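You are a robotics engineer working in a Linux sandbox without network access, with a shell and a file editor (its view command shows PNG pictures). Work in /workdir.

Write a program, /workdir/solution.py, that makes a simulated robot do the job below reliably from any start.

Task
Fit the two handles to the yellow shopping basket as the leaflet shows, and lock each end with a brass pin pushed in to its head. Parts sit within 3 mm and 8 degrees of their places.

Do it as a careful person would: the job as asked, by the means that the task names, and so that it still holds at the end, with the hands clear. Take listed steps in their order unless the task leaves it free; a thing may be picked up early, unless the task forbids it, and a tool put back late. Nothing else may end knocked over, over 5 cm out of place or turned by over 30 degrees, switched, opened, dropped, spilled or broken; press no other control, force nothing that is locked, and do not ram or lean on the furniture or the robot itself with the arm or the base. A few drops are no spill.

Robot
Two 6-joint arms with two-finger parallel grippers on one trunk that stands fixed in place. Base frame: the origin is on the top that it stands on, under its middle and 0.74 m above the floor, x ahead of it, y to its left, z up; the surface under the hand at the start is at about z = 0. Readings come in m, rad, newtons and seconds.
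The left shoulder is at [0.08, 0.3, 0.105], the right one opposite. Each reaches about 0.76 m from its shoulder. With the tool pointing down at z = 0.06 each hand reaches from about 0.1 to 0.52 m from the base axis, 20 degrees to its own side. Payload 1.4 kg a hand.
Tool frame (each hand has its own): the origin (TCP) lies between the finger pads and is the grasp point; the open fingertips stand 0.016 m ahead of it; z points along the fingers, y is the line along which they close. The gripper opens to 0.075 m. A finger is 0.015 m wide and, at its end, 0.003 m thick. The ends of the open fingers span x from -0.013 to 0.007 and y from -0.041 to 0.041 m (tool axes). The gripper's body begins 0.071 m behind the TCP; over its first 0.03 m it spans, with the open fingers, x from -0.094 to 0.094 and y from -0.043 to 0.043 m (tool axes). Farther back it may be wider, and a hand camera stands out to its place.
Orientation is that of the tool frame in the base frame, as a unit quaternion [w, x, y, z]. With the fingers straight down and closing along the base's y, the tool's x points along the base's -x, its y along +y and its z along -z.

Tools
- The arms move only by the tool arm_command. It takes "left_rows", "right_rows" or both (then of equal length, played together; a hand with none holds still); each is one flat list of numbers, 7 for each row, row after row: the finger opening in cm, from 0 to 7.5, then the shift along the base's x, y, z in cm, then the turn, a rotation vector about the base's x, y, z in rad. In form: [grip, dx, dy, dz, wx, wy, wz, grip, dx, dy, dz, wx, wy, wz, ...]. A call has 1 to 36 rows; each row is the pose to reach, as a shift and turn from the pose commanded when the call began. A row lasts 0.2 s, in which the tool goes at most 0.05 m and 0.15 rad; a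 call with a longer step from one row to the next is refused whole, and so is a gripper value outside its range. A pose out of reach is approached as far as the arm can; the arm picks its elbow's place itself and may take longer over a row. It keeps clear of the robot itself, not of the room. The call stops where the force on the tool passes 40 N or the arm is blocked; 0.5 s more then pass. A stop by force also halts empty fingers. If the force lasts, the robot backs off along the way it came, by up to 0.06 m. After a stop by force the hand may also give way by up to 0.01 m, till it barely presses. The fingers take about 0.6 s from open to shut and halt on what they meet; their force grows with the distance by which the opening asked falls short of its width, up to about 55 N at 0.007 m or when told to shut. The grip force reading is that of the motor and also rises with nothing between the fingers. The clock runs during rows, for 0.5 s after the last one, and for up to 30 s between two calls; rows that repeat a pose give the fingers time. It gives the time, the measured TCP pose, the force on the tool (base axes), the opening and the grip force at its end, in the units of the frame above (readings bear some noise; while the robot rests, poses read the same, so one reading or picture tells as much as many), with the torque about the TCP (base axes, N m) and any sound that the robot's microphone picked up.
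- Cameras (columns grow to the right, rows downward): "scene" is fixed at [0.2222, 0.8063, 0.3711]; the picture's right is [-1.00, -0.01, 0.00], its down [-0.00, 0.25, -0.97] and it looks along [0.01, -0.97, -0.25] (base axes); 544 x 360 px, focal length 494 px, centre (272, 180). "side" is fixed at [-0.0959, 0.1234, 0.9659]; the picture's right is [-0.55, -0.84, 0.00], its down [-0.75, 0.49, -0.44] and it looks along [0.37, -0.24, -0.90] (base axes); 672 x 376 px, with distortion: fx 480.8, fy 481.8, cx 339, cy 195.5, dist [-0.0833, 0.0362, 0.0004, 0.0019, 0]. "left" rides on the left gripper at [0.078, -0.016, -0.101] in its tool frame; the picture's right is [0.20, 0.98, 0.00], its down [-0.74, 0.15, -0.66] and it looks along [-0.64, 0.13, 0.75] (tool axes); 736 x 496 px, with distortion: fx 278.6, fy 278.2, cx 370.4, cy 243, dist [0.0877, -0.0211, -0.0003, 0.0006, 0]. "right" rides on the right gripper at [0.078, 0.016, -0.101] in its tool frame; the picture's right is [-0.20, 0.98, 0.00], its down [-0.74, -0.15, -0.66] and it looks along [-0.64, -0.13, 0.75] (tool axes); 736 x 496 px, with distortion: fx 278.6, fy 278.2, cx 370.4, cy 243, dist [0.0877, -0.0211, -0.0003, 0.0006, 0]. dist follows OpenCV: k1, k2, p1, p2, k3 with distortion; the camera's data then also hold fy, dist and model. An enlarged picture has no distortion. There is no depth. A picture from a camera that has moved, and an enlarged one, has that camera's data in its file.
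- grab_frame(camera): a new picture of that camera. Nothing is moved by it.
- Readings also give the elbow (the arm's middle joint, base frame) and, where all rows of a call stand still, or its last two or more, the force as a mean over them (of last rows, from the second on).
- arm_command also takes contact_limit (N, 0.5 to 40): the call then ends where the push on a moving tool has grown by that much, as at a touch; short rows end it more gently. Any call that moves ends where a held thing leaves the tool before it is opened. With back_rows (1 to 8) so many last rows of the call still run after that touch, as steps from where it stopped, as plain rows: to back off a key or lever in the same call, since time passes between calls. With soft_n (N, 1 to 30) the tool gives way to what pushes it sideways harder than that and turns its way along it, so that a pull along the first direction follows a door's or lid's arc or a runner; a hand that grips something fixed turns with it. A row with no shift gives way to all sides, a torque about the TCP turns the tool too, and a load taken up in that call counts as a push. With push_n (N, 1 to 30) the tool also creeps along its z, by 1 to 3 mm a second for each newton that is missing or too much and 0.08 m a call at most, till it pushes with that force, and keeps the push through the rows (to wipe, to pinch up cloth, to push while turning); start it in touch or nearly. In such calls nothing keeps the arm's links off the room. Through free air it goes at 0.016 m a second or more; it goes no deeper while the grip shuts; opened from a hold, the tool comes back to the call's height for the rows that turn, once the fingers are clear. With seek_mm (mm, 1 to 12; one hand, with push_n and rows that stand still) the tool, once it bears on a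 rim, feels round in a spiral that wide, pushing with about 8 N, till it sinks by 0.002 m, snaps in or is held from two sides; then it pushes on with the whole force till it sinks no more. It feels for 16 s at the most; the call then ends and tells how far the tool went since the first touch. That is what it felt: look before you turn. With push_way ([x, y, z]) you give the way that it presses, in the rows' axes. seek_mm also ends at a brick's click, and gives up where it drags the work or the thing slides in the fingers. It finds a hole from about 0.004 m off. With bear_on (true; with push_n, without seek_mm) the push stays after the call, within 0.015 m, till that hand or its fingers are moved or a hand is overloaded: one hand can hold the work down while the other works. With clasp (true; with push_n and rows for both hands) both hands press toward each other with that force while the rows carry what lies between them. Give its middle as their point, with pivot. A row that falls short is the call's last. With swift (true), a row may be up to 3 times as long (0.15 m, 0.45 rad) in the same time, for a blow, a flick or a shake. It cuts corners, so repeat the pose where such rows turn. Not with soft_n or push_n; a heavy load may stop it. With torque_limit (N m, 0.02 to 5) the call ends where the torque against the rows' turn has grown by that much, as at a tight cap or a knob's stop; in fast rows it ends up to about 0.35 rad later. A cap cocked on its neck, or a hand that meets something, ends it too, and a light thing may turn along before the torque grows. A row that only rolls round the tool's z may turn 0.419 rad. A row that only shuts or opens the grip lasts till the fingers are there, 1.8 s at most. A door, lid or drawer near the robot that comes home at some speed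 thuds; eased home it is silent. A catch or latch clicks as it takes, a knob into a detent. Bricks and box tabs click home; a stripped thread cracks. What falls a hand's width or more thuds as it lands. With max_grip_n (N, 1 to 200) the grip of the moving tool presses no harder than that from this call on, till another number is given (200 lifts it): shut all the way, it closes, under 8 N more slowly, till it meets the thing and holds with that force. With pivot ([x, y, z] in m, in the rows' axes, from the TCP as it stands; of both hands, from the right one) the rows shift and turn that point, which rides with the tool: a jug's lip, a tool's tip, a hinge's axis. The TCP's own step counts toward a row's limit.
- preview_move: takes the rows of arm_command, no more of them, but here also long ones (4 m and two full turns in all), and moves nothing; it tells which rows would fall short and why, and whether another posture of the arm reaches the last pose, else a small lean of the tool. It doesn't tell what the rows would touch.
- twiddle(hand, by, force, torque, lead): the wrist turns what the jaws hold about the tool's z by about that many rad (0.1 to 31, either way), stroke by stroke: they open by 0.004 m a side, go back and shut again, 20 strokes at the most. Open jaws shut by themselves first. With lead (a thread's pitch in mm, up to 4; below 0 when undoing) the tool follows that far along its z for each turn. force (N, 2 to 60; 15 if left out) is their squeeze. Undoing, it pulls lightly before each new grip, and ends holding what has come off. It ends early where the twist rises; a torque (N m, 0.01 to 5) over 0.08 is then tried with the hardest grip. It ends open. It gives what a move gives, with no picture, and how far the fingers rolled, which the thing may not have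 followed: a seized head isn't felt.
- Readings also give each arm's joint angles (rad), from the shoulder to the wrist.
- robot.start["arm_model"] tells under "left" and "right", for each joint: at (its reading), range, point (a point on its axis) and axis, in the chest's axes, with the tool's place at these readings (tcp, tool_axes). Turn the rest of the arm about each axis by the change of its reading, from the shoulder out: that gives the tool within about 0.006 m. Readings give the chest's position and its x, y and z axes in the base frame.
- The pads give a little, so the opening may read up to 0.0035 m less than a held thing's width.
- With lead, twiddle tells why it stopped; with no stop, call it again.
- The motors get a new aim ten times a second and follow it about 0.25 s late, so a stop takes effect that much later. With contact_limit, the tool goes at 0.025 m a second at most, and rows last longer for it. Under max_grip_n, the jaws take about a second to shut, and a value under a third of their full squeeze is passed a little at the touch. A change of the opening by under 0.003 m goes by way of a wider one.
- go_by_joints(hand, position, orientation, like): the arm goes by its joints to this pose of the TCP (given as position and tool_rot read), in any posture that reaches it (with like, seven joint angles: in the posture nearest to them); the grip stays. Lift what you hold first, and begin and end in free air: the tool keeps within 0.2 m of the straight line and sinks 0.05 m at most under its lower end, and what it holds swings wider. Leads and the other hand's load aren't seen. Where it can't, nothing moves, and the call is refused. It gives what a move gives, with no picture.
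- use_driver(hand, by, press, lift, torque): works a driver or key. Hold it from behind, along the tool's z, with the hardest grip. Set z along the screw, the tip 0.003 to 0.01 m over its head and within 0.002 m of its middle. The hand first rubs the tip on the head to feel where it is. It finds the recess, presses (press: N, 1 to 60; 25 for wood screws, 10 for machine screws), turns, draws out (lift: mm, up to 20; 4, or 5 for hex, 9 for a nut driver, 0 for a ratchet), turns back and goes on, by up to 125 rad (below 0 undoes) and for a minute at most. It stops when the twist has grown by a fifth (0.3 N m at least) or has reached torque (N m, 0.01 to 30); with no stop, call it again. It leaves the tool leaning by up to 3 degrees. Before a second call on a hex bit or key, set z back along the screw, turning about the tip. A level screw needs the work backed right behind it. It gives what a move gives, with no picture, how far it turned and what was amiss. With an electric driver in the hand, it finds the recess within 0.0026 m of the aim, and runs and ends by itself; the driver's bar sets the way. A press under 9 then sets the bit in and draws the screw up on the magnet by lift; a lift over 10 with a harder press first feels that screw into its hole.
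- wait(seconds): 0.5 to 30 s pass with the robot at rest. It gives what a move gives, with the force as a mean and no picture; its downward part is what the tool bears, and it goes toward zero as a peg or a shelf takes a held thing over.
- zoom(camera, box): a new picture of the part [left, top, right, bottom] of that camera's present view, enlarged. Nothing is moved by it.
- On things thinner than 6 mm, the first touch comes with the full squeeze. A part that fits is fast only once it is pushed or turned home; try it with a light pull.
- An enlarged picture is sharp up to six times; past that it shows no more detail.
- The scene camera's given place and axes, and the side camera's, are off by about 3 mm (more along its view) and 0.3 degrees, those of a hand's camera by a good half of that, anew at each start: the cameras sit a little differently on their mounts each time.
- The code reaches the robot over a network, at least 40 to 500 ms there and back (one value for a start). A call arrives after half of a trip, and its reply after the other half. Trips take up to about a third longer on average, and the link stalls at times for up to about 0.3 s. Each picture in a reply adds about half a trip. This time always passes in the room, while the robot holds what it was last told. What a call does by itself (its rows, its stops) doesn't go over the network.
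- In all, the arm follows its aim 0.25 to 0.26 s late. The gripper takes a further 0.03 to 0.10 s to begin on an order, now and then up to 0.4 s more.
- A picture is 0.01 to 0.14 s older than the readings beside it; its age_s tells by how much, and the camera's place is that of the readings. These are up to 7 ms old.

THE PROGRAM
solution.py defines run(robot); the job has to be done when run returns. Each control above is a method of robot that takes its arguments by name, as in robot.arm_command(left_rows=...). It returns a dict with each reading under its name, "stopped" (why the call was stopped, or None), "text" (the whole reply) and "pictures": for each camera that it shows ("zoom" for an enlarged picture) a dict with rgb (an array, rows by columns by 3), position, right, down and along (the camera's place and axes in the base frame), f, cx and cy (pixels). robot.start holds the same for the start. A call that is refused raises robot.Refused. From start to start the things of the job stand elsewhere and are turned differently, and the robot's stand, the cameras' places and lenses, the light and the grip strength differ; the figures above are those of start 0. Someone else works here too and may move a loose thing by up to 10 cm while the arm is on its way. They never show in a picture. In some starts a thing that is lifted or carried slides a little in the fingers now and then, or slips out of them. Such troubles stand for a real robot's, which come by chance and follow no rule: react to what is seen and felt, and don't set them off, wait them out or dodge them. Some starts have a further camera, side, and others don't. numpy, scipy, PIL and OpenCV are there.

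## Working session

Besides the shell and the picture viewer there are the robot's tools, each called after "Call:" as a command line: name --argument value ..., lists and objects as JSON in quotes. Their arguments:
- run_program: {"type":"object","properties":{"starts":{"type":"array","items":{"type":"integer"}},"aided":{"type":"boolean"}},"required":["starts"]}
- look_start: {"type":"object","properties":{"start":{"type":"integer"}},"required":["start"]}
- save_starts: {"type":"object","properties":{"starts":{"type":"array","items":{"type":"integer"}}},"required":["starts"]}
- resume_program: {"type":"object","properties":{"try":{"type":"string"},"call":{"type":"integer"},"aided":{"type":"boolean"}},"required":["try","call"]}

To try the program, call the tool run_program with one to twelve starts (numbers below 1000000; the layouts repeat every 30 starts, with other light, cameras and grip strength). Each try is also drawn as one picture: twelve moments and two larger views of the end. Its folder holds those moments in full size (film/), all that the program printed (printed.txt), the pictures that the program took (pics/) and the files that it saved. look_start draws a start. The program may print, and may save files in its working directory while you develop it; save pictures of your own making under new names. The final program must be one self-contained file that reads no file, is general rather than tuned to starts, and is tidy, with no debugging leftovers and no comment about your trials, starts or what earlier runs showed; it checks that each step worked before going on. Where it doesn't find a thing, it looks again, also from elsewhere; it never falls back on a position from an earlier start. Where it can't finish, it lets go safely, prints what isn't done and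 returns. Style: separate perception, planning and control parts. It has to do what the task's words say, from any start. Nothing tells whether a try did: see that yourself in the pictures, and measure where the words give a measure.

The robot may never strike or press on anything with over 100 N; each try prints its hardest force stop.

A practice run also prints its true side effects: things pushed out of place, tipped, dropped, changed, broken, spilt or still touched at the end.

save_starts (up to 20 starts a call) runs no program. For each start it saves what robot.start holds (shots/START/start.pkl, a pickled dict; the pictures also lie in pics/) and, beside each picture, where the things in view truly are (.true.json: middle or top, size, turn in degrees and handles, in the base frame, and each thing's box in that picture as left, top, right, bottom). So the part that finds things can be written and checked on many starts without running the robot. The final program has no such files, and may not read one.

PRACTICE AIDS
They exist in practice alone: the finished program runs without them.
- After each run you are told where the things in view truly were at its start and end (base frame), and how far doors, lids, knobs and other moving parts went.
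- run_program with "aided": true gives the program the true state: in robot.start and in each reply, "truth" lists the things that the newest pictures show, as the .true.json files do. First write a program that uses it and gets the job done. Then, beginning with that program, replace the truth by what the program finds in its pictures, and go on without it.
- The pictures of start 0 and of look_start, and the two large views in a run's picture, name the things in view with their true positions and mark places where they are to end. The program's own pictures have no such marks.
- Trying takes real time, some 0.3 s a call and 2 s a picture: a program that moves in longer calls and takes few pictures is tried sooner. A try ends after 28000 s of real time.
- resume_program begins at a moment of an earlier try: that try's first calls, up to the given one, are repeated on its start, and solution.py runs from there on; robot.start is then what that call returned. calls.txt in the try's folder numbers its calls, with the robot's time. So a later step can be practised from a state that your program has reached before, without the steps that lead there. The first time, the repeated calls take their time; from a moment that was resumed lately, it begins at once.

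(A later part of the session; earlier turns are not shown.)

```bash
cd /workdir && cat src/30_picture.py src/32_basket.py
```

```text
# =============================================================================
# Perception: pictures
# =============================================================================

class Picture:
    """One picture with its lens and the pose of its camera in base axes."""

    def __init__(self, data, balance=1.0):
        self.rgb = np.asarray(data["rgb"], np.float32) * np.float32(balance)
        self.height, self.width = self.rgb.shape[:2]
        self.focal = np.array([data["f"], data.get("fy", data["f"])], float)
        self.centre = np.array([data["cx"], data["cy"]], float) - 0.5
        self.dist = np.array(data.get("dist", np.zeros(5)), float)
        axes = np.column_stack([data["right"], data["down"], data["along"]])
        self.camera = pose(data["position"], Rotation.from_matrix(axes).as_matrix())
        self.free = np.ones((self.height, self.width), np.float32)
        self.hiding = []

    @property
    def eye(self):
        return self.camera[:3, 3]

    def project(self, points):
        """The pixels of points given in the camera's axes."""
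        depth = points[..., 2]
        x, y = (points[..., i] / np.maximum(depth, 1e-3) for i in (0, 1))
        k1, k2, p1, p2, k3 = self.dist
        r2 = x * x + y * y
        gain = 1 + r2 * (k1 + r2 * (k2 + r2 * k3))
        bent = np.stack([x * gain + 2 * p1 * x * y + p2 * (r2 + 2 * x * x),
                         y * gain + p1 * (r2 + 2 * y * y) + 2 * p2 * x * y], -1)
        bent[(r2 > 3.0) | (depth < 0.01)] = -50.0
        return bent * self.focal + self.centre

    def pixels(self, points):
        """The pixels of points given in base axes."""
        return self.project((np.asarray(points) - self.eye) @ self.camera[:3, :3])

    def on_level(self, pixels, height):
        """Where the rays of the pixels (N, 2) meet a level plane; far away if they don't."""
        lens = np.array([[self.focal[0], 0, self.centre[0]], [0, self.focal[1], self.centre[1]], [0, 0, 1]])
        flat = cv2.undistortPoints(np.array(pixels, float).reshape(-1, 1, 2), lens, self.dist)[:, 0]
        rays = np.c_[flat, np.ones(len(flat))] @ self.camera[:3, :3].T
        return self.eye + rays * (height - self.eye[2]) / np.minimum(rays[:, 2:], -1e-3)

    def shows(self, pixels):
        """Which pixels lie in the picture and are not covered."""
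        return sample(self.free, pixels, cv2.BORDER_CONSTANT) > 0.99

    def sees(self, points):
        """Which points show in the picture and lie behind none of its boxes."""
        seen = self.shows(self.pixels(points))
        for box in self.hiding:
            seen[seen] = ~box.hides(self.eye, points[seen])
        return seen

    def colours(self, points):
        return sample(self.rgb, self.pixels(points))

    def among(self, boxes):
        """The same picture, in which the boxes hide what lies behind them."""
        rest = copy.copy(self)
        rest.hiding = boxes
        return rest

    def without(self, boxes, margin=0.01):
        """The same picture with the boxes covered."""
        rest = copy.copy(self)
        rest.cover([box.corners() for box in boxes], margin)
        return rest

    def cover(self, pieces, margin):
        """Marks the pixels of convex pieces (corners in base axes) as covered, with a margin in radians."""
        covered = np.zeros(self.free.shape, np.uint8)
        blend = np.linspace(0, 1, 7)[:, None, None, None]
        for piece in pieces:
            points = carry(inverse(self.camera), (blend * piece[:, None] + (1 - blend) * piece).reshape(-1, 3))
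            points = points[(length(points[:, :2]) < 1.7 * points[:, 2]) & (points[:, 2] > 0.01)]
            if len(points) > 2:
                cv2.fillConvexPoly(covered, cv2.convexHull(np.round(self.project(points)).astype(np.int32)), 1)
        self.free = self.free * (cv2.distanceTransform(1 - covered, cv2.DIST_L2, 3) > margin * self.focal[0])


def sample(image, pixels, border=cv2.BORDER_REPLICATE):
    """The image's values at pixels of any array shape."""
    flat = np.asarray(pixels, np.float32).reshape(-1, 2)
    grid = np.zeros((len(flat) // 1024 + 1, 1024, 2), np.float32)
    grid.reshape(-1, 2)[:len(flat)] = flat
    values = cv2.remap(image, grid, None, cv2.INTER_LINEAR, borderMode=border)
    return values.reshape(-1, *image.shape[2:])[:len(flat)].reshape(*np.shape(pixels)[:-1], *image.shape[2:])


def white_balance(rgb):
    """Gains that make the gripper's body, at the foot of a hand's picture, neutral grey."""
    height, width = rgb.shape[:2]
    grey = np.asarray(rgb[int(0.82 * height):int(0.94 * height), int(0.42 * width):int(0.55 * width)], float).mean((0, 1))
    return np.clip(grey[1] / grey, 0.8, 1.25)


def tint(rgb):
    """Redness and blueness; shade hardly changes them."""
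    logs = np.log(np.asarray(rgb, np.float32) + 14)
    return logs[..., [0, 2]] - logs[..., 1:2]


def ramp(values, none, full):
    return np.clip((values - none) / (full - none), 0, 1)


def handle_colour(rgb):
    red, blue = np.moveaxis(tint(rgb), -1, 0)
    return ramp(red + 0.12 * blue, 0.15, 0.23) * ramp(red, 0.56, 0.48) * ramp(blue + red, -0.42, -0.3)


def brass_colour(rgb):
    red, blue = np.moveaxis(tint(rgb), -1, 0)
    return ramp(blue + 1.2 * np.abs(red - 0.02), -0.2, -0.36) * ramp(red, -0.12, -0.04)


def deep_brass_colour(rgb):
    red, blue = np.moveaxis(tint(rgb), -1, 0)
    return ramp(blue, -0.48, -0.56) * ramp(np.abs(red - 0.15), 0.22, 0.17)


def wood_colour(rgb):
    red, blue = np.moveaxis(tint(rgb), -1, 0)
    return ramp(red, 0.02, 0.1) * ramp(red, 0.48, 0.4) * ramp(np.abs(blue + 0.36), 0.22, 0.15)


def table_colour(rgb):
    red, blue = np.moveaxis(tint(rgb), -1, 0)
    return ramp(np.hypot(red + 0.21, blue + 0.19), 0.17, 0.11)


# =============================================================================
# Perception: fitting a model's edges to pictures
# =============================================================================

@dataclass
class Matches:
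    """Model points, each with the line in the picture on which it was found."""
    picture: Picture
    points: np.ndarray
    pixels: np.ndarray
    normals: np.ndarray
    tolerance: float = 1.0
    tried: int = 0

    def misses(self, frame):
        """Distances from the lines, in units of the tolerance."""
        return np.sum((self.picture.pixels(carry(frame, self.points)) - self.pixels) * self.normals, -1) / self.tolerance


@dataclass
class Fit:
    """A pose in base axes, how well its six parts are known, and how well the model agreed."""
    frame: np.ndarray
    information: np.ndarray = field(default_factory=lambda: np.zeros((6, 6)))
    likeness: float = 0.0
    edges: int = 0


def edge_normals(picture, frame, points, tangents, outward):
    """Pixels of edge points, the edges' normals in the picture, and pixels per metre across them."""
    pixels, along, across = (picture.pixels(carry(frame, points + 1e-4 * step)) for step in (0, tangents, outward))
    normals = unit(along - pixels)[:, ::-1] * (1, -1)
    scale = np.sum((across - pixels) * normals, -1) / 1e-4
    return pixels, normals * np.sign(scale)[:, None], np.abs(scale)


def profiles(picture, pixels, normals, reach, stride=1.0):
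    """Colours along each normal, out to so many strides, smoothed along the edge."""
    steps = stride * np.arange(-reach, reach + 1)[None, :, None]
    line = pixels[:, None] + steps * normals[:, None]
    sideways = stride * (normals[:, ::-1] * (1, -1))[:, None]
    return sum(sample(picture.rgb, line + shift * sideways) for shift in (-1, 0, 1)) / 3


def sides(values, width):
    """Means of the values just before and just after each place of a profile."""
    total = np.cumsum(np.concatenate([0 * values[:, :1], values], 1), 1)
    count = values.shape[1]
    before = total[:, width:count - width] - total[:, :count - 2 * width]
    after = total[:, 2 * width + 1:] - total[:, width + 1:count - width + 1]
    return before / width, after / width


def halfway(colours, index, span=2):
    """Where between samples the colour has gone half the way from one side to the other."""
    window = np.take_along_axis(colours, (index[:, None] + np.arange(-span, span + 1))[..., None], 1)
    change = window[:, -1] - window[:, 0]
    share = np.einsum("nkc,nc->nk", window - window[:, :1], change) / np.maximum(np.sum(change ** 2, -1), 1)[:, None]
    return index + span - (np.clip(share, 0, 1).sum(1) - 0.5)


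def solve_pose(frame, matches, guess, spread):
    """The pose that puts the model points on their lines; it leans on the guess by the six spreads."""
    prior = np.diag(1 / np.square(spread)) if np.ndim(spread) == 1 else np.linalg.inv(spread)
    for _ in range(4):
        misses = np.concatenate([m.misses(frame) for m in matches])
        slopes = np.column_stack([np.concatenate([m.misses(frame @ nudge(1e-5 * step)) for m in matches]) - misses
                                  for step in np.eye(6)]) / 1e-5
        weights = 1 / (1 + misses ** 2) ** 2
        information = slopes.T @ (slopes * weights[:, None]) + prior
        frame = frame @ nudge(-np.linalg.solve(information, slopes.T @ (weights * misses) + prior @ six(inverse(guess) @ frame)))
    return frame, information


def match_outline(model, picture, frame, reach):
    """Looks, within the reach (m) of each point of the model's outline, for where its colour ends."""
    points, tangents, outward = model.outline(carry(inverse(frame), picture.eye))
    pixels, normals, _ = edge_normals(picture, frame, points, tangents, outward)
    use = picture.sees(carry(frame, points))
    points, pixels, normals = points[use], pixels[use], normals[use]
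    if not use.any():
        return Matches(picture, points, pixels, normals)
    scale = picture.focal[0] / np.median(length(carry(frame, points) - picture.eye))
    stride = max(1.0, reach * scale / 12, 0.2 * MM * scale)
    far = int(np.ceil(max(reach * scale / stride, 2)))
    colours = profiles(picture, pixels, normals, far + 3, stride)
    inside, outside = sides(model.colour(colours), 3)
    before, after = sides(np.log(colours[:, 1:-1] + 14), 2)
    sharp = np.minimum(length(after - before), 0.6)
    score = (inside - 0.8 * outside) * (0.2 + sharp) * (1 - 0.3 * (np.arange(-far, far + 1) / far) ** 2)
    places = pixels + normals * stride * (halfway(colours, score.argmax(1) + 3) - far - 3)[:, None]
    found = (score.max(1) > 0.12) & picture.shows(places)
    return Matches(picture, points[found], places[found], normals[found],
                   max(0.6, 0.25 * MM * scale, 0.4 * reach * scale), int(use.sum()))


def fit_outline(model, pictures, guess, spread, reaches, start=None):
    """Fits a model of one colour to pictures, with ever shorter reach."""
    frame = guess if start is None else start
    for reach in reaches:
        found = [match_outline(model, picture, frame, reach) for picture in pictures]
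        if sum(len(m.points) for m in found) < 8:
            return Fit(guess)
        frame, information = solve_pose(frame, found, guess, spread)
    edges = sum(int(np.sum(np.abs(m.misses(frame)) < 1.5)) for m in found)
    return Fit(frame, information, edges / sum(m.tried for m in found), edges)

# =============================================================================
# Perception: the basket
# =============================================================================

class Weave:
    """The basket's straps as a model: coloured cells and the edges between them."""

    def __init__(self):
        self.cells, self.normals, runs, self.colours, under = map(np.array, zip(*weave_cells()))
        edges = []
        for cell, normal, run, top, below in zip(self.cells, self.normals, runs, self.colours, under):
            for side, shift in itertools.product((-1, 1), (-3.5 * MM, 3.5 * MM)):
                outward = side * np.cross(normal, run)
                beyond = cell + PITCH * outward
                on_basket = (np.abs(beyond[:2]) < BASKET_HALF + 3 * MM).all() and 0 < beyond[2] < BASKET_HEIGHT - 3 * MM
                if top != below and on_basket and (cell[2] < 4 * PITCH or outward[2] <= 0):
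                    edges.append((cell + STRAP / 2 * outward + shift * run, normal, run, outward, top, below))
        self.points, self.edge_normals, self.tangents, self.outward, inner, outer = map(np.array, zip(*edges))
        self.steps = tint(COLOURS)[outer] - tint(COLOURS)[inner]

    @staticmethod
    def visible(points, normals, eye, slant, sockets=True):
        """Which points of the weave an eye at that place in the basket's frame sees, at that slant or more."""
        sight = eye - points
        facing = np.sum(sight * normals, -1) > slant * length(sight)
        inner = np.sum(points[:, :2] * normals[:, :2], -1) <= 0
        at_rim = points[:, :2] + sight[..., :2] * ((BASKET_HEIGHT - points[:, 2]) / np.maximum(sight[..., 2], 1e-6))[..., None]
        mouth = np.maximum(BASKET_HALF - 3 * MM, np.abs(points[:, :2] * normals[:, :2]))
        seen = facing & (~inner | (np.abs(at_rim) < mouth).all(-1))
        for low, high in socket_boxes() if sockets else ():
            ends = (np.array([low - MM, high + MM])[:, None] - points) / np.where(sight == 0, 1e-9, sight)
            enter, leave = ends.min(0).max(-1), ends.max(0).min(-1)
            seen &= (enter > leave) | (leave < 0)
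        return seen

    def match(self, picture, frame, reach):
        """Looks for each strap edge within the reach (m) of where the pose puts it."""
        eye = carry(inverse(frame), picture.eye)
        pixels, normals, scale = edge_normals(picture, frame, self.points, self.tangents, self.outward)
        use = self.visible(self.points, self.edge_normals, eye, 0.11) & picture.shows(pixels) & (scale * STRAP > 4)
        pixels, normals, scale, steps = pixels[use], normals[use], scale[use], self.steps[use]
        if not use.any():
            return Matches(picture, self.points[use], pixels, normals)
        limits = np.clip(reach * scale, 1.5, 40)
        far = int(np.ceil(limits.max()))
        colours = profiles(picture, pixels, normals, far + 2)
        before, after = sides(tint(colours), 2)
        change = after - before
        strength = np.einsum("nkc,nc->nk", change, steps) / np.sum(steps ** 2, -1)[:, None]
        offsets = np.abs(np.arange(-far, far + 1)) / limits[:, None]
        fits = (strength * length(steps)[:, None] > 0.9 * length(change)) & (offsets <= 1)
        score = np.where(fits, strength * (1 - 0.3 * offsets ** 2), 0)
        places = pixels + normals * (halfway(colours, score.argmax(1) + 2) - far - 2)[:, None]
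        found = (score.max(1) > 0.3) & picture.shows(places)
        return Matches(picture, self.points[use][found], places[found], normals[found],
                       max(0.7, 0.4 * reach * picture.focal[0] / length(eye)), int(use.sum()))

    def likeness(self, picture, tints, frames, sockets=False):
        """For each pose, how well the picture's colours agree with the weave's (at most 1), and how many cells show."""
        frames = inverse(picture.camera) @ frames
        rotations, origins = frames[:, :3, :3], frames[:, None, :3, 3]
        eyes = -origins @ rotations
        pixels = picture.project(self.cells @ rotations.transpose(0, 2, 1) + origins)
        seen = self.visible(self.cells, self.normals, eyes[0] if sockets else eyes, 0.2, sockets) & picture.shows(pixels)
        weights = seen[..., None] / np.maximum(seen.sum(-1), 1)[:, None, None]
        observed, expected = sample(tints, pixels), tint(COLOURS)[self.colours][None]
        observed, expected = (values - np.sum(values * weights, 1, keepdims=True) for values in (observed, expected))
        both, first, second = (np.sum(weights * a * b, (1, 2))
                               for a, b in ((observed, expected), (observed, observed), (expected, expected)))
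        return both / np.sqrt(np.maximum(first, 0.25 * second) * second + 1e-9), seen.sum(-1)


WEAVE_MODEL = Weave()
LOOSE = np.array([0.03, 0.03, 0.03, 0.15, 0.15, 0.15])
STANDING = np.array([6 * MM, 6 * MM, 3 * MM, 0.012, 0.012, 0.05])
NEAR_SHIFTS = 8 * MM * np.array(sorted(itertools.product((0, -1, 1), repeat=2), key=np.linalg.norm))


def is_basket(fit):
    return fit.edges >= 18 and fit.likeness > 0.7 + 3 / fit.edges


def fit_basket(picture, guess, spread=LOOSE):
    """The basket's pose, from a guess that is within about half a strap."""
    frame = guess
    for reach in MM * np.array([8, 6, 4, 2.5, 1.5]):
        found = WEAVE_MODEL.match(picture, frame, reach)
        if len(found.points) < 12:
            return Fit(guess)
        frame, information = solve_pose(frame, [found], guess, spread)
    likeness, _ = WEAVE_MODEL.likeness(picture, tint(picture.rgb), frame[None], sockets=True)
    return Fit(frame, information, float(likeness[0]), int(np.sum(np.abs(found.misses(frame)) < 1.4)))


def search_basket(picture, frames, tries=12):
    """The best fit that can be reached from any of many rough poses."""
    blur = 3.5 * MM * picture.focal[0] / np.median(length(frames[:, :3, 3] - picture.eye))
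    tints = cv2.GaussianBlur(tint(picture.rgb), (0, 0), blur)
    scores = []
    for batch in np.array_split(frames, len(frames) // 400 + 1):
        likeness, cells = WEAVE_MODEL.likeness(picture, tints, batch)
        scores.append(likeness * np.sqrt(cells))
    scores = np.concatenate(scores)
    corners = np.array([(0.1, 0, 0.05), (-0.1, 0, 0.05)]) @ frames[:, :3, :3].transpose(0, 2, 1) + frames[:, None, :3, 3]
    best = Fit(frames[0])
    for _ in range(tries):
        index = scores.argmax()
        fit = fit_basket(picture, frames[index])
        if fit.likeness ** 2 * fit.edges > best.likeness ** 2 * best.edges:
            best = fit
        if is_basket(best) and best.likeness > 0.88:
            break
        scores[length(corners - corners[index]).max(1) < 12 * MM] = -np.inf
    return best


def basket_candidates(picture):
    """Poses of a basket that stands on the table wherever the picture shows much yellow."""
    tints = tint(picture.rgb)
    yellow = ((tints[..., 1] < -1.0) & (np.abs(tints[..., 0] - 0.2) < 0.35)) * picture.free
    grid = np.array([(x, y, 0.04) for x in np.arange(0.05, 0.5, 0.007) for y in np.arange(-0.35, 0.35, 0.007)])
    ring = np.array(list(itertools.product(np.linspace(-0.07, 0.07, 9), np.linspace(-0.07, 0.07, 9), [0])))
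    density = sample(cv2.blur(yellow, (7, 7)), picture.pixels(grid[:, None] + ring), cv2.BORDER_CONSTANT).mean(1)
    places = grid[np.argsort(-density)[:330]]
    spins = np.array([upright(0, 0, yaw) for yaw in np.radians(np.arange(0, 360, 5))])
    return (np.array([pose((x, y, 0)) for x, y, _ in places])[:, None] @ spins).reshape(-1, 4, 4)


def poses_about(picture, frame):
    """The pose as it would seem if the camera were turned by some degrees."""
    tilts = np.radians(np.arange(-6, 6.1, 1))
    return np.array([picture.camera @ nudge([0, 0, 0, a, b, 0]) @ inverse(picture.camera) @ frame for a in tilts for b in tilts])


def locate_basket(picture, last=None):
    """The basket's pose: near where it last stood if it fits there, else anywhere on the table.

    Where only a strip of it is in view, it is looked for near that place alone.
    """
    fits, cells = [Fit(np.eye(4))], np.inf
    if last is not None:
        cells = WEAVE_MODEL.likeness(picture, picture.rgb[..., :2], last[None])[1][0]
        for x, y in NEAR_SHIFTS if cells >= 8 else ():
            fits.append(fit_basket(picture, last @ pose((x, y, 0)), STANDING))
            if is_basket(fits[-1]) and fits[-1].likeness > 0.88:
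                return fits[-1]
        if cells >= 60:
            fits.append(search_basket(picture, poses_about(picture, last), tries=4))
    if cells >= 60 and max(fit.likeness * is_basket(fit) for fit in fits) < 0.85:
        fits.append(search_basket(picture, basket_candidates(picture)))
    return max(fits, key=lambda fit: fit.likeness * is_basket(fit))
```

```bash
cd /workdir && cat src/34_parts.py src/36_table.py; cat devrun.py exp.py; cat dev.py | head -120
```

```text
# =============================================================================
# Perception: the shapes of handles, pins and holders
# =============================================================================

class HandleShape:
    """A flat arch. Origin: midway between the ends of its legs; x across the legs, z up."""

    colour = staticmethod(handle_colour)
    ROUNDING = 0.7 * MM

    def __init__(self):
        edges = []
        for sign, rim in itertools.product((-1, 1), (-1, 1)):
            x = sign * (SOCKET_X + rim * LEG_WIDTH / 2)
            edges += [((x, 0, z), (sign * rim, 0, 0), HANDLE_THICKNESS) for z in np.arange(9 * MM, ARCH_Z, 3 * MM)]
            for angle in np.arange(0.04, np.pi / 2, 0.08):
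                out = np.array([sign * np.cos(angle), 0, np.sin(angle)])
                edges.append((abs(x) * out + ARCH_Z * EZ, rim * out, HANDLE_THICKNESS))
            edges += [((sign * SOCKET_X + rim * x, 0, 0), -EZ, 5 * MM) for x in np.array([0.7, 2.1, 3.5]) * MM]
        self.points, self.normals, self.thickness = map(np.array, zip(*edges))

    def outline(self, eye):
        """Points, tangents and outward directions of the outline that an eye at that place sees.

        A face seen at a grazing angle mirrors its surroundings and so counts as lying outside.
        """
        sight = unit(eye - self.points)
        rim = np.sum(self.normals * sight, -1)
        parts = []
        for face in (-1, 1):
            flat = face * sight[:, 1]
            use = (np.maximum(rim, flat) > 0.25) & (np.minimum(rim, flat) < 0.14)
            corner, tangents = self.normals[use] + face * EY, np.cross(self.normals[use], EY)
            across = unit(np.cross(tangents, sight[use]))
            across *= np.sign(np.sum(across * corner, -1))[:, None]
            points = self.points[use] + face * self.thickness[use, None] / 2 * EY + self.ROUNDING * (across - corner)
            parts.append((points, tangents, across))
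        return [np.concatenate(column) for column in zip(*parts)]


class PinShape:
    """A round pin. Origin: the middle of its head; x points to its tip."""

    colour = staticmethod(brass_colour)
    # Corners of its profile: place along x, and radius.
    PROFILE = np.array([(-HEAD_HALF, 0), (-HEAD_HALF, HEAD_RADIUS - 0.9 * MM), (-HEAD_HALF + 0.9 * MM, HEAD_RADIUS),
                        (HEAD_HALF, HEAD_RADIUS), (HEAD_HALF + 1e-6, SHANK_RADIUS), (PIN_TIP - 2.4 * MM, SHANK_RADIUS),
                        (PIN_TIP, MM)])

    def outline(self, eye):
        """Points, tangents and outward directions of the outline that an eye at that place sees."""
        toward = unit(eye * (0, 1, 1))
        aside = np.cross(EX, toward)
        edges = []
        for (low, radius), (high, _) in self.PROFILE[2:4], self.PROFILE[4:6]:
            sine = radius / max(length(eye[1:]), 1.1 * radius)
            for out in (sine * toward + sign * np.sqrt(1 - sine ** 2) * aside for sign in (-1, 1)):
                edges += [(x * EX + radius * out, EX, out) for x in np.arange(low + 0.8 * MM, high - 0.4 * MM, 0.9 * MM)]
        for index, facing, count in ((1, -1, 36), (2, -1, 36), (3, 1, 36), (5, 1, 16), (6, 1, 8)):
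            x, radius = self.PROFILE[index]
            for angle in np.arange(count) * 2 * np.pi / count:
                out = np.cos(angle) * toward + np.sin(angle) * aside
                edges.append((x * EX + radius * out, np.cross(EX, out), unit(facing * EX + out)))
        points, tangents, outward = map(np.array, zip(*edges))
        sight = unit(points - eye)
        across = unit(np.cross(sight, tangents))
        across *= np.sign(np.sum(across * outward, -1))[:, None]
        rays = (points + 0.08 * MM * across)[:, None] + np.arange(-32, 32, 0.25)[:, None] * MM * sight[:, None]
        free = (length(rays[..., 1:]) > np.interp(rays[..., 0], *self.PROFILE[1:].T, left=-1, right=-1)).all(1)
        return points[free], tangents[free], across[free]


class HeldPinShape(PinShape):
    """What shows of a pin against the bare table, between the fingers of a tool at that pose in its frame."""

    def __init__(self, tool):
        self.to_tool = inverse(tool)

    @staticmethod
    def colour(rgb):
        return ramp(tint(rgb)[..., 0], -0.12, -0.03)

    def outline(self, eye):
        points, tangents, outward = super().outline(eye)
        rays = (points + 0.4 * MM * outward)[:, None] + np.arange(-70, 30)[:, None] * MM * unit(points - eye)[:, None]
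        x, y, z = np.moveaxis(carry(self.to_tool, rays), -1, 0)
        use = ~((np.abs(y) > HEAD_RADIUS - 0.8 * MM) & (x < 8 * MM) & (z < 17 * MM)).any(1)
        return points[use], tangents[use], outward[use]


class HeadShape(PinShape):
    """What shows of a pin that sits in its socket."""

    def outline(self, eye):
        parts = super().outline(eye)
        return [part[parts[0][:, 0] < HEAD_HALF - 0.2 * MM] for part in parts]


class HolderShape:
    """The wooden block in which a handle stands. Origin: under its middle."""

    colour = staticmethod(wood_colour)

    @staticmethod
    def outline(eye):
        """Points, tangents and outward directions of the outline that an eye at that place sees."""
        edges = []
        for axis, side in itertools.product((0, 1), (-1, 1)):
            out, run = side * (EX, EY)[axis], (EY, EX)[axis]
            faces_eye = eye @ out > HOLDER_SIZE[axis] / 2
            edges += [(out * HOLDER_SIZE / 2 + share * run * HOLDER_SIZE + (not faces_eye) * HOLDER_SIZE[2] * EZ, run, out)
                      for share in np.linspace(-0.45, 0.45, 19)]
        return map(np.array, zip(*edges))


HANDLE, PIN, HEAD, HOLDER = HandleShape(), PinShape(), HeadShape(), HolderShape()


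def fit_held_pin(picture, guess, tool):
    """The pin between the fingers of the tool; it may have slid or turned there."""
    shape, picture = HeldPinShape(inverse(guess) @ tool), copy.copy(picture)
    picture.free = np.ones_like(picture.free)
    spread = np.array([6 * MM, 1.5 * MM, MM, 0.001, 0.04, 0.01])
    best = Fit(guess)
    for sink, tilt in itertools.product((0, -4 * MM, 4 * MM), (0, -0.25, 0.25)):
        start = guess @ nudge([0, 0, sink, 0, tilt, 0])
        best = max(best, fit_outline(shape, [picture], guess, spread, MM * np.array([4, 3, 2, 1.2, 0.8, 0.5]), start), key=lambda fit: fit.likeness)
        if best.likeness > 0.9:
            break
    return best


def fit_head(picture, home):
    """The head of a pin that is in, or partly in, the hole."""
    spread = np.array([5 * MM, MM, 0.7 * MM, 0.001, 0.04, 0.05])
    mouth = pose(HEAD_HALF * EX)
    guesses = [home @ mouth @ nudge([0, 0, 0, 0, -sag, 0]) @ pose(-(HEAD_HALF + out * MM) * EX)
               for out, sag in ((0, 0.04), (4, 0.06), (8, 0.1), (12, 0.17))]
    fits = [fit_outline(HEAD, [picture], guess, spread, MM * np.array([4, 3, 2, 1, 0.6])) for guess in guesses]
    return max(fits, key=lambda fit: fit.edges * fit.likeness)


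def in_fingers(held):
    """How freely a thing with that pose in the tool's axes moves between the pads, as a covariance in its own axes."""
    slopes = np.column_stack([six(inverse(held) @ nudge(1e-4 * step) @ held) / 1e-4 for step in np.eye(6)])
    return slopes @ np.diag(np.square([6 * MM, 6 * MM, 6 * MM, 0.0015, 0.1, 0.0015])) @ slopes.T


UPRIGHT = np.array([6 * MM, 6 * MM, 6 * MM, 0.02, 0.05, 0.06])


def fit_handle(pictures, guess, spread=UPRIGHT):
    """A handle's pose, from a guess that may be off by about a leg's width."""
    starts = [guess] + [guess @ nudge([x, 0, z, 0, 0, 0]) for x, z in MM * np.array([(9, 0), (-9, 0), (0, 9), (0, -9)])]
    best = Fit(guess)
    for start in starts:
        fit = fit_outline(HANDLE, pictures, guess, spread, MM * np.array([9, 6, 4, 2.5, 1.5, 1]), start)
        best = max(best, fit, key=lambda fit: fit.likeness)
        if best.likeness > 0.7:
            break
    return best


# =============================================================================
# Perception: what stands on the table
# =============================================================================

CELL = 4 * MM
ON_TABLE = np.array([0.02, 0.02, 0.003, 0.01, 0.01, 0.2])


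def table_grid(step, height=0.0):
    xs, ys = np.meshgrid(np.arange(-0.02, 0.66, step), np.arange(-0.76, 0.64, step), indexing="ij")
    return np.stack([xs, ys, np.full(xs.shape, height)], -1)


def in_work_area(points):
    x, y = points[..., 0], points[..., 1]
    return (x > 0.02) & (x < 0.56) & (np.hypot(x - 0.06, np.abs(y) - 0.22) < 0.5) & (np.abs(y) < 0.55)


def votes(pictures, points, colour):
    """For each point: how many pictures show it, and how many of them in that colour."""
    seen, agreeing = np.zeros((2, *points.shape[:-1]), np.float32)
    for picture in pictures:
        shown = picture.sees(points)
        seen += shown
        agreeing[shown] += colour(picture.colours(points[shown]))
    return seen, agreeing


def best_matches(evidence, pattern, reach, yaws, count):
    """The places, and their scores up to 1, where a map of the table agrees best with a pattern that may be turned."""
    steps = CELL * np.arange(-int(reach / CELL), int(reach / CELL) + 1)
    around = np.stack([*np.meshgrid(steps, steps, indexing="ij"), np.zeros((len(steps), len(steps)))], -1)
    scores = []
    for yaw in yaws:
        weights = pattern(*np.moveaxis(around @ turn(yaw * EZ), -1, 0)[:2]).astype(np.float32)
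        weights /= np.where(weights > 0, 2 * (weights > 0).sum(), 2 * (weights < 0).sum())
        scores.append(cv2.filter2D(evidence.astype(np.float32), -1, weights, borderType=cv2.BORDER_CONSTANT))
    cells = table_grid(CELL)
    best, choice = np.max(scores, 0) * in_work_area(cells), np.argmax(scores, 0)
    for _ in range(count):
        index = np.unravel_index(best.argmax(), best.shape)
        yield upright(*cells[index][:2], yaws[choice[index]]), best[index]
        best = best * (length(cells - cells[index]) > reach)


def holder_pattern(x, y):
    beyond = np.maximum(np.abs(x) - HOLDER_SIZE[0] / 2, np.abs(y) - HOLDER_SIZE[1] / 2)
    return 1.0 * ((beyond < 0) & (beyond > -0.02)) - ((beyond > 0) & (beyond < 0.02))


def leaflet_pattern(x, y):
    inside = (x > 0) & (np.abs(y) < LEAFLET_HALF)
    return 1.0 * (inside & (x < 0.024)) - (~inside & (np.abs(x) < 0.024) & (np.abs(y) < LEAFLET_HALF + 0.04))


def find_holders(pictures):
    seen, wood = votes(pictures, table_grid(CELL, HOLDER_SIZE[2]), wood_colour)
    evidence = (2 * wood - seen) / (seen + 0.3)
    return [fit_holder(pictures, frame).frame
            for frame, score in best_matches(evidence, holder_pattern, 0.11, np.radians(np.arange(-90, 90, 4)), 2) if score > 0.3]


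def fit_holder(pictures, guess):
    fit = fit_outline(HOLDER, pictures, guess, ON_TABLE, MM * np.array([10, 6, 4, 2.5]))
    return replace(fit, frame=upright(*fit.frame[:2, 3], yaw_of(fit.frame)))


def stored(holder):
    """The two places in a holder where its handle may stand."""
    return [holder @ pose((0, side * HOLDER_OFFSET, STORED_Z)) for side in (-1, 1)]


def find_handle(pictures, holder):
    """The handle that stands in the holder, or None."""
    angles = np.linspace(0, np.pi, 25)
    arch = np.c_[SOCKET_X * np.cos(angles), 0 * angles, ARCH_Z + SOCKET_X * np.sin(angles)]
    counts = [np.sum(votes(pictures, carry(place, arch), handle_colour), 1) for place in stored(holder)]
    shares = [agreeing / (seen + 10) for seen, agreeing in counts]
    return stored(holder)[int(np.argmax(shares))] if max(shares) > 0.2 else None


class Ground:
    """What the pictures tell of each cell of the table top: bare, taken by something, or neither."""

    def __init__(self, pictures, hiding):
        self.pictures, self.cells = pictures, table_grid(CELL, 6 * MM)
        seen, table = votes([picture.among(hiding) for picture in pictures], self.cells, table_colour)
        self.bare = (table > 0.5) & (table > 0.5 * seen)
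        self.taken = (seen > 0) & ~self.bare

    def leaflet(self):
        evidence = (1.0 * self.taken - self.bare) * (np.abs(self.cells[..., 1]) < 0.42)
        return next(best_matches(evidence, leaflet_pattern, 0.26, np.radians(np.arange(-24, 25, 2)), 1))[0]

    def right_end(self):
        """How far the table is seen to reach to the right."""
        rows = (self.cells[:, 0, 0] > 0.15) & (self.cells[:, 0, 0] < 0.5)
        return self.cells[0, np.argmax(self.bare[rows].mean(0) > 0.5), 1]

    def clutter(self, known):
        """Boxes around whatever stands on the table apart from the known boxes."""
        taken = self.taken & (self.cells[..., 0] > 0.03) & (self.cells[..., 0] < 0.6)
        for box in known:
            taken[taken] = box.distance(self.cells[taken]) > 0.012
        taken = cv2.morphologyEx(taken.astype(np.uint8), cv2.MORPH_OPEN, np.ones((2, 2), np.uint8), borderValue=0)
        count, labels = cv2.connectedComponents(taken)
        patches = [self.cells[labels == label] for label in range(1, count)]
        return [self._box_on(patch) for patch in patches if len(patch) > 5]

    def _box_on(self, patch):
        """A box on the cells, as high as no picture shows the table through it."""
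        levels = np.arange(0.024, 0.3, 0.004)
        columns = patch[::len(patch) // 150 + 1, None] * (1, 1, 0) + levels[:, None] * EZ
        empty = votes(self.pictures, columns, table_colour)[1] > 0.5
        empty[:, -1] = True
        (x, y), size, degrees = cv2.minAreaRect(patch[:, :2].astype(np.float32))
        height = np.percentile(levels[empty.argmax(1)], 95)
        return Box(upright(x, y, np.radians(degrees), height / 2), np.r_[np.add(size, 3 * CELL), height] / 2)


def brass_spots(picture):
    """Places on the table that show a whole patch of brass colour of about a pin's size."""
    brass = ((deep_brass_colour(picture.rgb) > 0.5) & (picture.free > 0)).astype(np.uint8)
    _, _, stats, middles = cv2.connectedComponentsWithStats(cv2.morphologyEx(brass, cv2.MORPH_CLOSE, np.ones((5, 5))))
    places = picture.on_level(middles, HEAD_RADIUS)
    areas = stats[:, cv2.CC_STAT_AREA] * ((places - picture.eye) @ picture.camera[:3, 2] / picture.focal[0]) ** 2
    places = places[(areas > 25 * MM ** 2) & (areas < 700 * MM ** 2) & in_work_area(places)]
    ring = np.array([(np.cos(angle), np.sin(angle), 0) for angle in np.arange(0, 6.28, 0.2)])
    return [place for place in places if picture.sees(place + 0.014 * ring).all()
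            and table_colour(picture.colours(place + 0.024 * ring)).mean() > 0.3]


def fit_pin(picture, place):
    """The best fit of a lying pin to the brass patch that an enlarged picture shows nearest to the place."""
    brass = ((deep_brass_colour(cv2.GaussianBlur(picture.rgb, (0, 0), 1.5)) > 0.5) & (picture.free > 0)).astype(np.uint8)
    scale = picture.focal[0] / length(place - picture.eye)
    count, labels, stats, middles = cv2.connectedComponentsWithStats(cv2.dilate(brass, np.ones((int(3 * MM * scale) | 1,) * 2)))
    misses = np.where(stats[:, cv2.CC_STAT_AREA] > (8 * MM * scale) ** 2, length(middles - picture.pixels(place)), np.inf)[1:]
    if count < 2 or misses.min() > 0.025 * scale:
        return Fit(np.eye(4))
    patch = picture.on_level(np.argwhere((labels == misses.argmin() + 1) & (brass > 0))[:, ::-1], HEAD_RADIUS)
    middle = patch.mean(0)
    along = np.linalg.svd(patch - middle, full_matrices=False)[2][0]
    guesses = [upright(*middle[:2], np.arctan2(along[1], along[0]) + yaw, HEAD_RADIUS) @ pose(-3 * MM * EX)
               for yaw in (0, np.pi, 0.5, -0.5, np.pi + 0.5, np.pi - 0.5)]
    spread = np.array([0.01, 0.01, 0.002, 0.001, 0.01, 0.5])
    fits = [fit_outline(PIN, [picture], guess, spread, MM * np.array([6, 4, 3, 2, 1, 0.6])) for guess in guesses]
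    return max(fits, key=lambda fit: fit.edges)


def is_pin(fit):
    return fit.likeness > 0.55 and fit.edges >= 45


def lying(pin):
    return upright(*pin[:2, 3], yaw_of(pin), HEAD_RADIUS)

import pickle
np.set_printoptions(precision=4,suppress=True,linewidth=160)
class Tap:
    """development wrapper: records every call"""
    def __init__(s,robot): s.r=robot; s.start=robot.start; s.Refused=robot.Refused; s.log=[]; s.last={k:v for k,v in robot.start.items() if k not in('pictures','text','arm_model')}; s.truth=robot.start.get('truth'); s.n=0; s.note=''; s.extra=None
    def __getattr__(s,name):
        if name.startswith('__'): raise AttributeError(name)
        def call(**kw):
            s.n+=1
            r=getattr(s.r,name)(**kw)
            if 'left_position' in r: s.last={k:v for k,v in r.items() if k not in('pictures','text','truth')}
            if r.get('truth'): s.truth=r['truth']
            odd={k:r[k] for k in r if not k.startswith(('left_','right_','chest','left joints','right joints','head pan')) and k not in('time','stopped','text','pictures','truth')}
            if name not in('grab_frame','zoom','preview_move') and (r.get('stopped') or odd): trace('   [call',name,r.get('stopped'),odd,']')
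            s.log.append(dict(n=s.n,name=name,kw=kw,read=s.last,truth=r.get('truth'),text=r['text'],note=s.note,extra=s.extra() if s.extra else None))
            return r
        return call
    def save(s): pickle.dump(s.log,open('dump.pkl','wb'))
def things(t,name): return [x for x in t or [] if x['name']==name]
def tframe(x,z=0): return upright(x['centre'][0],x['centre'][1],wrap(np.radians(x['yaw']+90),np.pi),z)
def pinframe(x): return upright(*x['centre'][:2],np.radians(x['yaw']+90),.0055)@pose((-.0083,0,0))
def mmdeg(T): return (six(T)*[1e3,1e3,1e3,57.3,57.3,57.3]).round(1)
TAP=[]
def trace(*a):
    f=lambda x:(mmdeg(x) if x.shape==(4,4) else x.round(4)) if isinstance(x,np.ndarray) else (round(float(x),4) if isinstance(x,(float,np.floating)) else x)
    with open('trace.txt','a') as o: print(('%d %.0fs'%(TAP[0].n,TAP[0].last['time'])) if TAP else '',*map(f,a),file=o)
def truths(name):
    """true places of the things of that name in the true basket's frame, mm"""
    t=TAP[0].truth; b=things(t,'shopping basket')
    if not b: return None
    F=inverse(tframe(b[0]))
    return [(tuple((carry(F,x['centre'])*1e3).round().astype(int).tolist()),x.get('tilt')) for x in things(t,name) if x['centre'][2]>.05]
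def plain(scene):
    return dict(basket=scene.basket,handles=scene.handles,pins=scene.pins,holders=scene.holders,others=[(b.frame,b.half) for b in scene.others],fitted=scene.fitted,pinned=scene.pinned)
KEPT=[]
def keep(S): 
    KEPT.append(copy.deepcopy(dict(n=TAP[0].n,scene=plain(S.scene),state=S.calibration.state,cov=S.calibration.covariance))); pickle.dump(KEPT,open('scenes.pkl','wb'))
import threading,os,time as _time,sys,traceback
LIMIT=600
def run(robot):
    robot=Tap(robot); TAP[:]=[robot]; t0=_time.time(); me=threading.get_ident()
    def bark():
        print('WATCHDOG'); print(''.join(traceback.format_stack(sys._current_frames()[me])[-5:])); sys.stdout.flush()
        try: robot.save()
        finally: os._exit(3)
    dog=threading.Timer(LIMIT,bark); dog.daemon=True; dog.start()
    try: go(robot)
    finally: dog.cancel(); robot.save(); print('real %.0f s'%(_time.time()-t0),'cpu %.0f'%_time.process_time(),'calls',robot.n,'sim',robot.last['time'])
def watch(robot,S):
    robot.extra=lambda:{a.name:(a.tool,a.mount) for a in S.arms.values()}|{'basket':S.scene.basket,'held':{a.name:a.held.frame for a in S.arms.values() if a.held},
        'scene':copy.deepcopy(plain(S.scene)),'cal':S.calibration.state.copy(),'balls':{a.name:a.held.balls for a in S.arms.values() if a.held}}
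LIMIT=3000
MOST_TROUBLES=3
def go(robot):
    J=Job(robot); watch(robot,J.station)
    J.work(); J.report()
import glob,json,pickle,os,sys
for f in sorted(glob.glob('/workdir/src/*.py')): exec(compile(open(f).read(),f,'exec'))
np.set_printoptions(precision=4,suppress=True,linewidth=160)
def loadpic(run,n):
    f=glob.glob(f'{run}/pics/{n:03d}_*.json')[0]; P=json.load(open(f))
    P['rgb']=cv2.imread(f[:-5]+'.png')[:,:,::-1].copy(); return Picture(P)
def bgr(p): return np.clip(p.rgb[:,:,::-1],0,255).astype(np.uint8).copy()
def tile(ims,n,out='/workdir/tmp/a.png',k=1):
    H=max(i.shape[0] for i in ims);W=max(i.shape[1] for i in ims)
    cs=[np.pad(i,((0,H-i.shape[0]),(0,W-i.shape[1]),(0,0))) for i in ims]
    while len(cs)%n: cs.append(np.zeros_like(cs[0]))
    im=np.vstack([np.hstack(cs[i:i+n]) for i in range(0,len(cs),n)])
    if k!=1: im=cv2.resize(im,None,fx=k,fy=k,interpolation=cv2.INTER_AREA)
    cv2.imwrite(out,im)
def dots(im,uv,col,k=1,r=1):
    for u,v in np.reshape(uv,(-1,2)):
        if abs(u)<5000 and abs(v)<5000: cv2.circle(im,(int(((u+.5)*k-.5)*16),int(((v+.5)*k-.5)*16)),int(r*16),col,-1,cv2.LINE_AA,4)
def toolpose(d,h):
    q=d[h+'_tool_rot']; return pose(d[h+'_position'],Rotation.from_quat([*q[1:],q[0]]).as_matrix())
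def draw(P,k=1):
    im=bgr(P); im[P.free==0]=im[P.free==0]//2+np.array([60,0,0],np.uint8)
    return cv2.resize(im,None,fx=k,fy=k,interpolation=cv2.INTER_CUBIC) if k!=1 else im
def draw_basket(P,T,k=1,im=None):
    im=draw(P,k) if im is None else im
    m=WEAVE_MODEL.match(P,T,1.5*MM); dots(im,P.pixels(carry(T,m.points)),(0,0,255),k,1)
    for lo,hi in socket_boxes(): dots(im,P.pixels(carry(T,np.array(list(itertools.product(*zip(lo,hi)))))),(255,0,255),k,1.2)
    return im
def draw_outline(model,P,T,k=1,im=None,reach=MM):
    im=draw(P,k) if im is None else im
    pts,_,_=model.outline(carry(inverse(T),P.eye)); dots(im,P.pixels(carry(T,pts)),(255,0,0),k,1.3)
    m=match_outline(model,P,T,reach); dots(im,m.pixels,(0,0,255),k,1.1)
    return im
def mmdeg(T): return (six(T)*[1e3,1e3,1e3,57.3,57.3,57.3]).round(2)
def loadrun(run):
    """log entries of a run, with 'file' set on those that took a picture"""
    run=glob.glob(f'/workdir/runs/{run:03d}_*')[0] if isinstance(run,int) else run
    L=pickle.load(open(run+'/dump.pkl','rb'))
    F=[f for f in sorted(glob.glob(run+'/pics/*.json'),key=lambda f:int(os.path.basename(f).split('_')[0])) if not os.path.basename(f).startswith('000') and 'true' not in f]
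    E=[e for e in L if e['name'] in('grab_frame','zoom')]
    F=F[len(F)-len(E):]
    for e,f in zip(E,F): e['file']=f
    return L
def entrypic(e):
    f=e['file']; P=json.load(open(f)); P['rgb']=cv2.imread(f[:-5]+'.png')[:,:,::-1].copy(); h=e['kw']['camera']
    first=sorted(glob.glob(os.path.dirname(f)+f'/*_{h}.png'))[0]
    P=Picture(P,white_balance(cv2.imread(first)[:,:,::-1])); P.h=h
    if h in SIDES:
        P.tool=toolpose(e['read'],h); P.mount=inverse(P.tool)@P.camera; P.gap=e['read'][h+'_finger_gap']
        if e.get('extra'): P.tool,P.mount=e['extra'][h]; P.camera=P.tool@P.mount
        P.cover([carry(P.tool,p) for p in gripper_pieces(P.gap)],0.02)
    return P
def survey(run):
    """plain pictures of a survey run, with the cameras of the final calibration"""
    L=loadrun(run); D=pickle.load(open(run+'/sweep.pkl','rb')); cal=Calibration(); cal.state=D['cal'].copy()
    for side in(1,-1): cal.state[cal._of(side)][cal.PASSING]=0
    out=[];zooms=[]
    for e in L:
        if e['name'] not in('grab_frame','zoom'): continue
        P=entrypic(e); h=e['kw']['camera']; side=SIDES[h]; raw=Picture(dict(json.load(open(e['file'])),rgb=P.rgb))
        rd=toolpose(e['read'],h); ang=joints_for(side,rd); P.camera=cal.true_tool(side,ang)@inverse(rd)@raw.camera@cal.seat(side)
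        o=[k for k in SIDES if k!=h][0]; oj=joints_for(-side,cal.true_tool(-side,joints_for(-side,toolpose(e['read'],o))))
        P.cover([b.corners() for b in arm_boxes(-side,oj,OPEN)+arm_boxes(side,joints_for(side,cal.true_tool(side,ang)),OPEN)[:2]],.02)
        P.note=e['note']; (out if e['name']=='grab_frame' else zooms).append(P)
    truth=[]
    for e in L:
        for x in e['truth'] or []:
            if not any(y['name']==x['name'] and length(np.array(y['centre'])-x['centre'])<.004 for y in truth): truth.append(x)
    return out,zooms,D['basket'],truth

def trace(*a): pass
def truths(*a): pass
class Halt(Exception): pass
def station_at(run,n):
    """a Station as it was just after call n; its robot raises Halt"""
    L=loadrun(run); e=L[n-1]; x=(L[n] if n<len(L) else e)['extra']
    class R:
        Refused=ValueError
        def __getattr__(s,name):
            def call(**kw): raise Halt(name)
            return call
    r=R(); pics={}
    for h in SIDES:
        f=sorted(glob.glob(f'{run}/pics/*_{h}.png'))[0]; pics[h]=dict(json.load(open(f[:-4]+'.json')),rgb=cv2.imread(f)[:,:,::-1].copy())
    first={}
    for h in SIDES:
        g=next(a for a in L if a['name']=='grab_frame' and a['kw']['camera']==h); first.update({k:v for k,v in g['read'].items() if k.startswith(h)})
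        pics[h]=dict(json.load(open(g['file'])),rgb=pics[h]['rgb'])
    r.__dict__['start']=dict(first,pictures=pics); S=Station(r)
    k=x if 'scene' in x else dict(pickle.load(open(run+'/scenes.pkl','rb'))[-1]); d=dict(k['scene']); d['others']=[Box(*b) for b in d['others']]
    S.scene=Scene(**d); S.scene.basket=x['basket']
    for a in S.arms.values():
        a.read(e['read']); a.opening=a.gap
        if a.name in x['held']: a.held=Held(x['held'][a.name],x.get('balls',{}).get(a.name,PIN_BALLS),None)
    S.calibration.state=k['cal'] if 'cal' in k else k['state']
    return S
```

```bash
cd /workdir && cat pt.sh; W=170 ./pt.sh 025_start9 395 416; echo; W=170 ./pt.sh 025_start16 318 339; echo; W=170 ./pt.sh 025_start8 335 356; echo;  W=170 ./pt.sh 025_start17 370 391;  echo;  W=170 ./pt.sh 025_start17 443 464
```

```text
#!/bin/bash
# compact trace of a run: pt.sh RUN [from] [to]
awk -v a=${2:-0} -v b=${3:-99999} '$1>=a && $1<=b' runs/$1/trace.txt | grep -v " look " | sed 's/  */ /g; s/\[ /[/g; s/ \]/]/g' | awk '/ track /{t=$4" "$5; next} {print $0, (t?"T "t:""); t=""}' | cut -d' ' -f1,3- | sed -E 's/(line up \[[^]]*\]) \[[^]]*\]/\1/' | cut -c1-${W:-140}
395 pin 1.00 99 [118.1 67.2 6.7 -0.1 -0.2 -58.3] 
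400 pin 0.90 77 [119. 67.5 7.2 0.1 0.1 -58.1] 
406 down rise 2.0 lag 5.4 [3.6 1. -0.] [0.1 0.1 0.3] 
413 down rise 1.7 lag 5.9 [-1.1 0.3 -0.] [-0.5 0.1 0.5] 
414 gap 0.0002 of 0.0108 
415 TROUBLE the fingers did not get a proper hold 

322 head 0.94 50 [-1.3 -0. -0.5 -0. -3.8 0.3] eye [-0.0127 0.0675 0.1901] [((50, 89, 89), 93), ((50, -91, 89), 95), ((-50, -89, 89), 92)] 
322 STEP insert_pin 1.0 room 0.0155 [-10.8 2.4 13.9 -3.3 151.5 -13.3] penalty 0.0066 
325 pin 0.98 96 [281.6 205.5 3.8 0.2 -0.2 74.] 
329 pin 0.85 82 [280.8 204.9 4.5 0. -0. 73.8] 
336 down rise 0.5 lag 4.3 [0. -0.5 0.] [1. 0. 1.1] 
337 gap 0.0 of 0.0108 
338 TROUBLE the fingers did not get a proper hold 

338 slid [0.8 8.3 0. 0. 0. 0.6] 
338 STEP shift_pin 1.0 room -1.0 [24.8 -5.7 15.5 -155.1 -7.3 41.5] penalty 0.0168 
342 pin 1.00 92 [252.7 210. 6.9 -0.2 0.2 85.6] 
345 pin 1.00 90 [252.3 210.2 6.9 -0.2 0.2 85.6] 
353 down rise -1.1 lag 5.1 [1.5 -0.2 0.] [0.8 0.3 4.5] 
354 gap 0.0 of 0.0049 
355 TROUBLE the fingers did not get a proper hold 

370 pin 0.96 86 [369.7 -77.7 7.5 -0.3 0.2 147.4] 
377 down rise 0.9 lag 4.5 [-2.3 1.3 -0.1] [-0.2 -0.2 2.9] 
381 down rise 4.0 lag 5.2 [-7.1 2.9 0.7] [0.5 0.1 -0.5] 
388 down rise 2.2 lag 4.9 [3. -0.9 -0.1] [1.8 -2.1 0.3] 
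389 gap 0.0 of 0.0108 
390 TROUBLE the fingers did not get a proper hold 

446 down rise 4.0 lag 4.0 [-7.8 6.1 1.4] [0.1 -0.1 0.6] 
454 down rise 1.5 lag 4.7 [4.5 -3.2 -0.] [0.1 -0.6 0.7] 
461 down rise 1.7 lag 4.9 [-1. 1.7 -0.2] [1.9 1.2 4.1] 
462 gap 0.0 of 0.0108 
463 TROUBLE the fingers did not get a proper hold 
```

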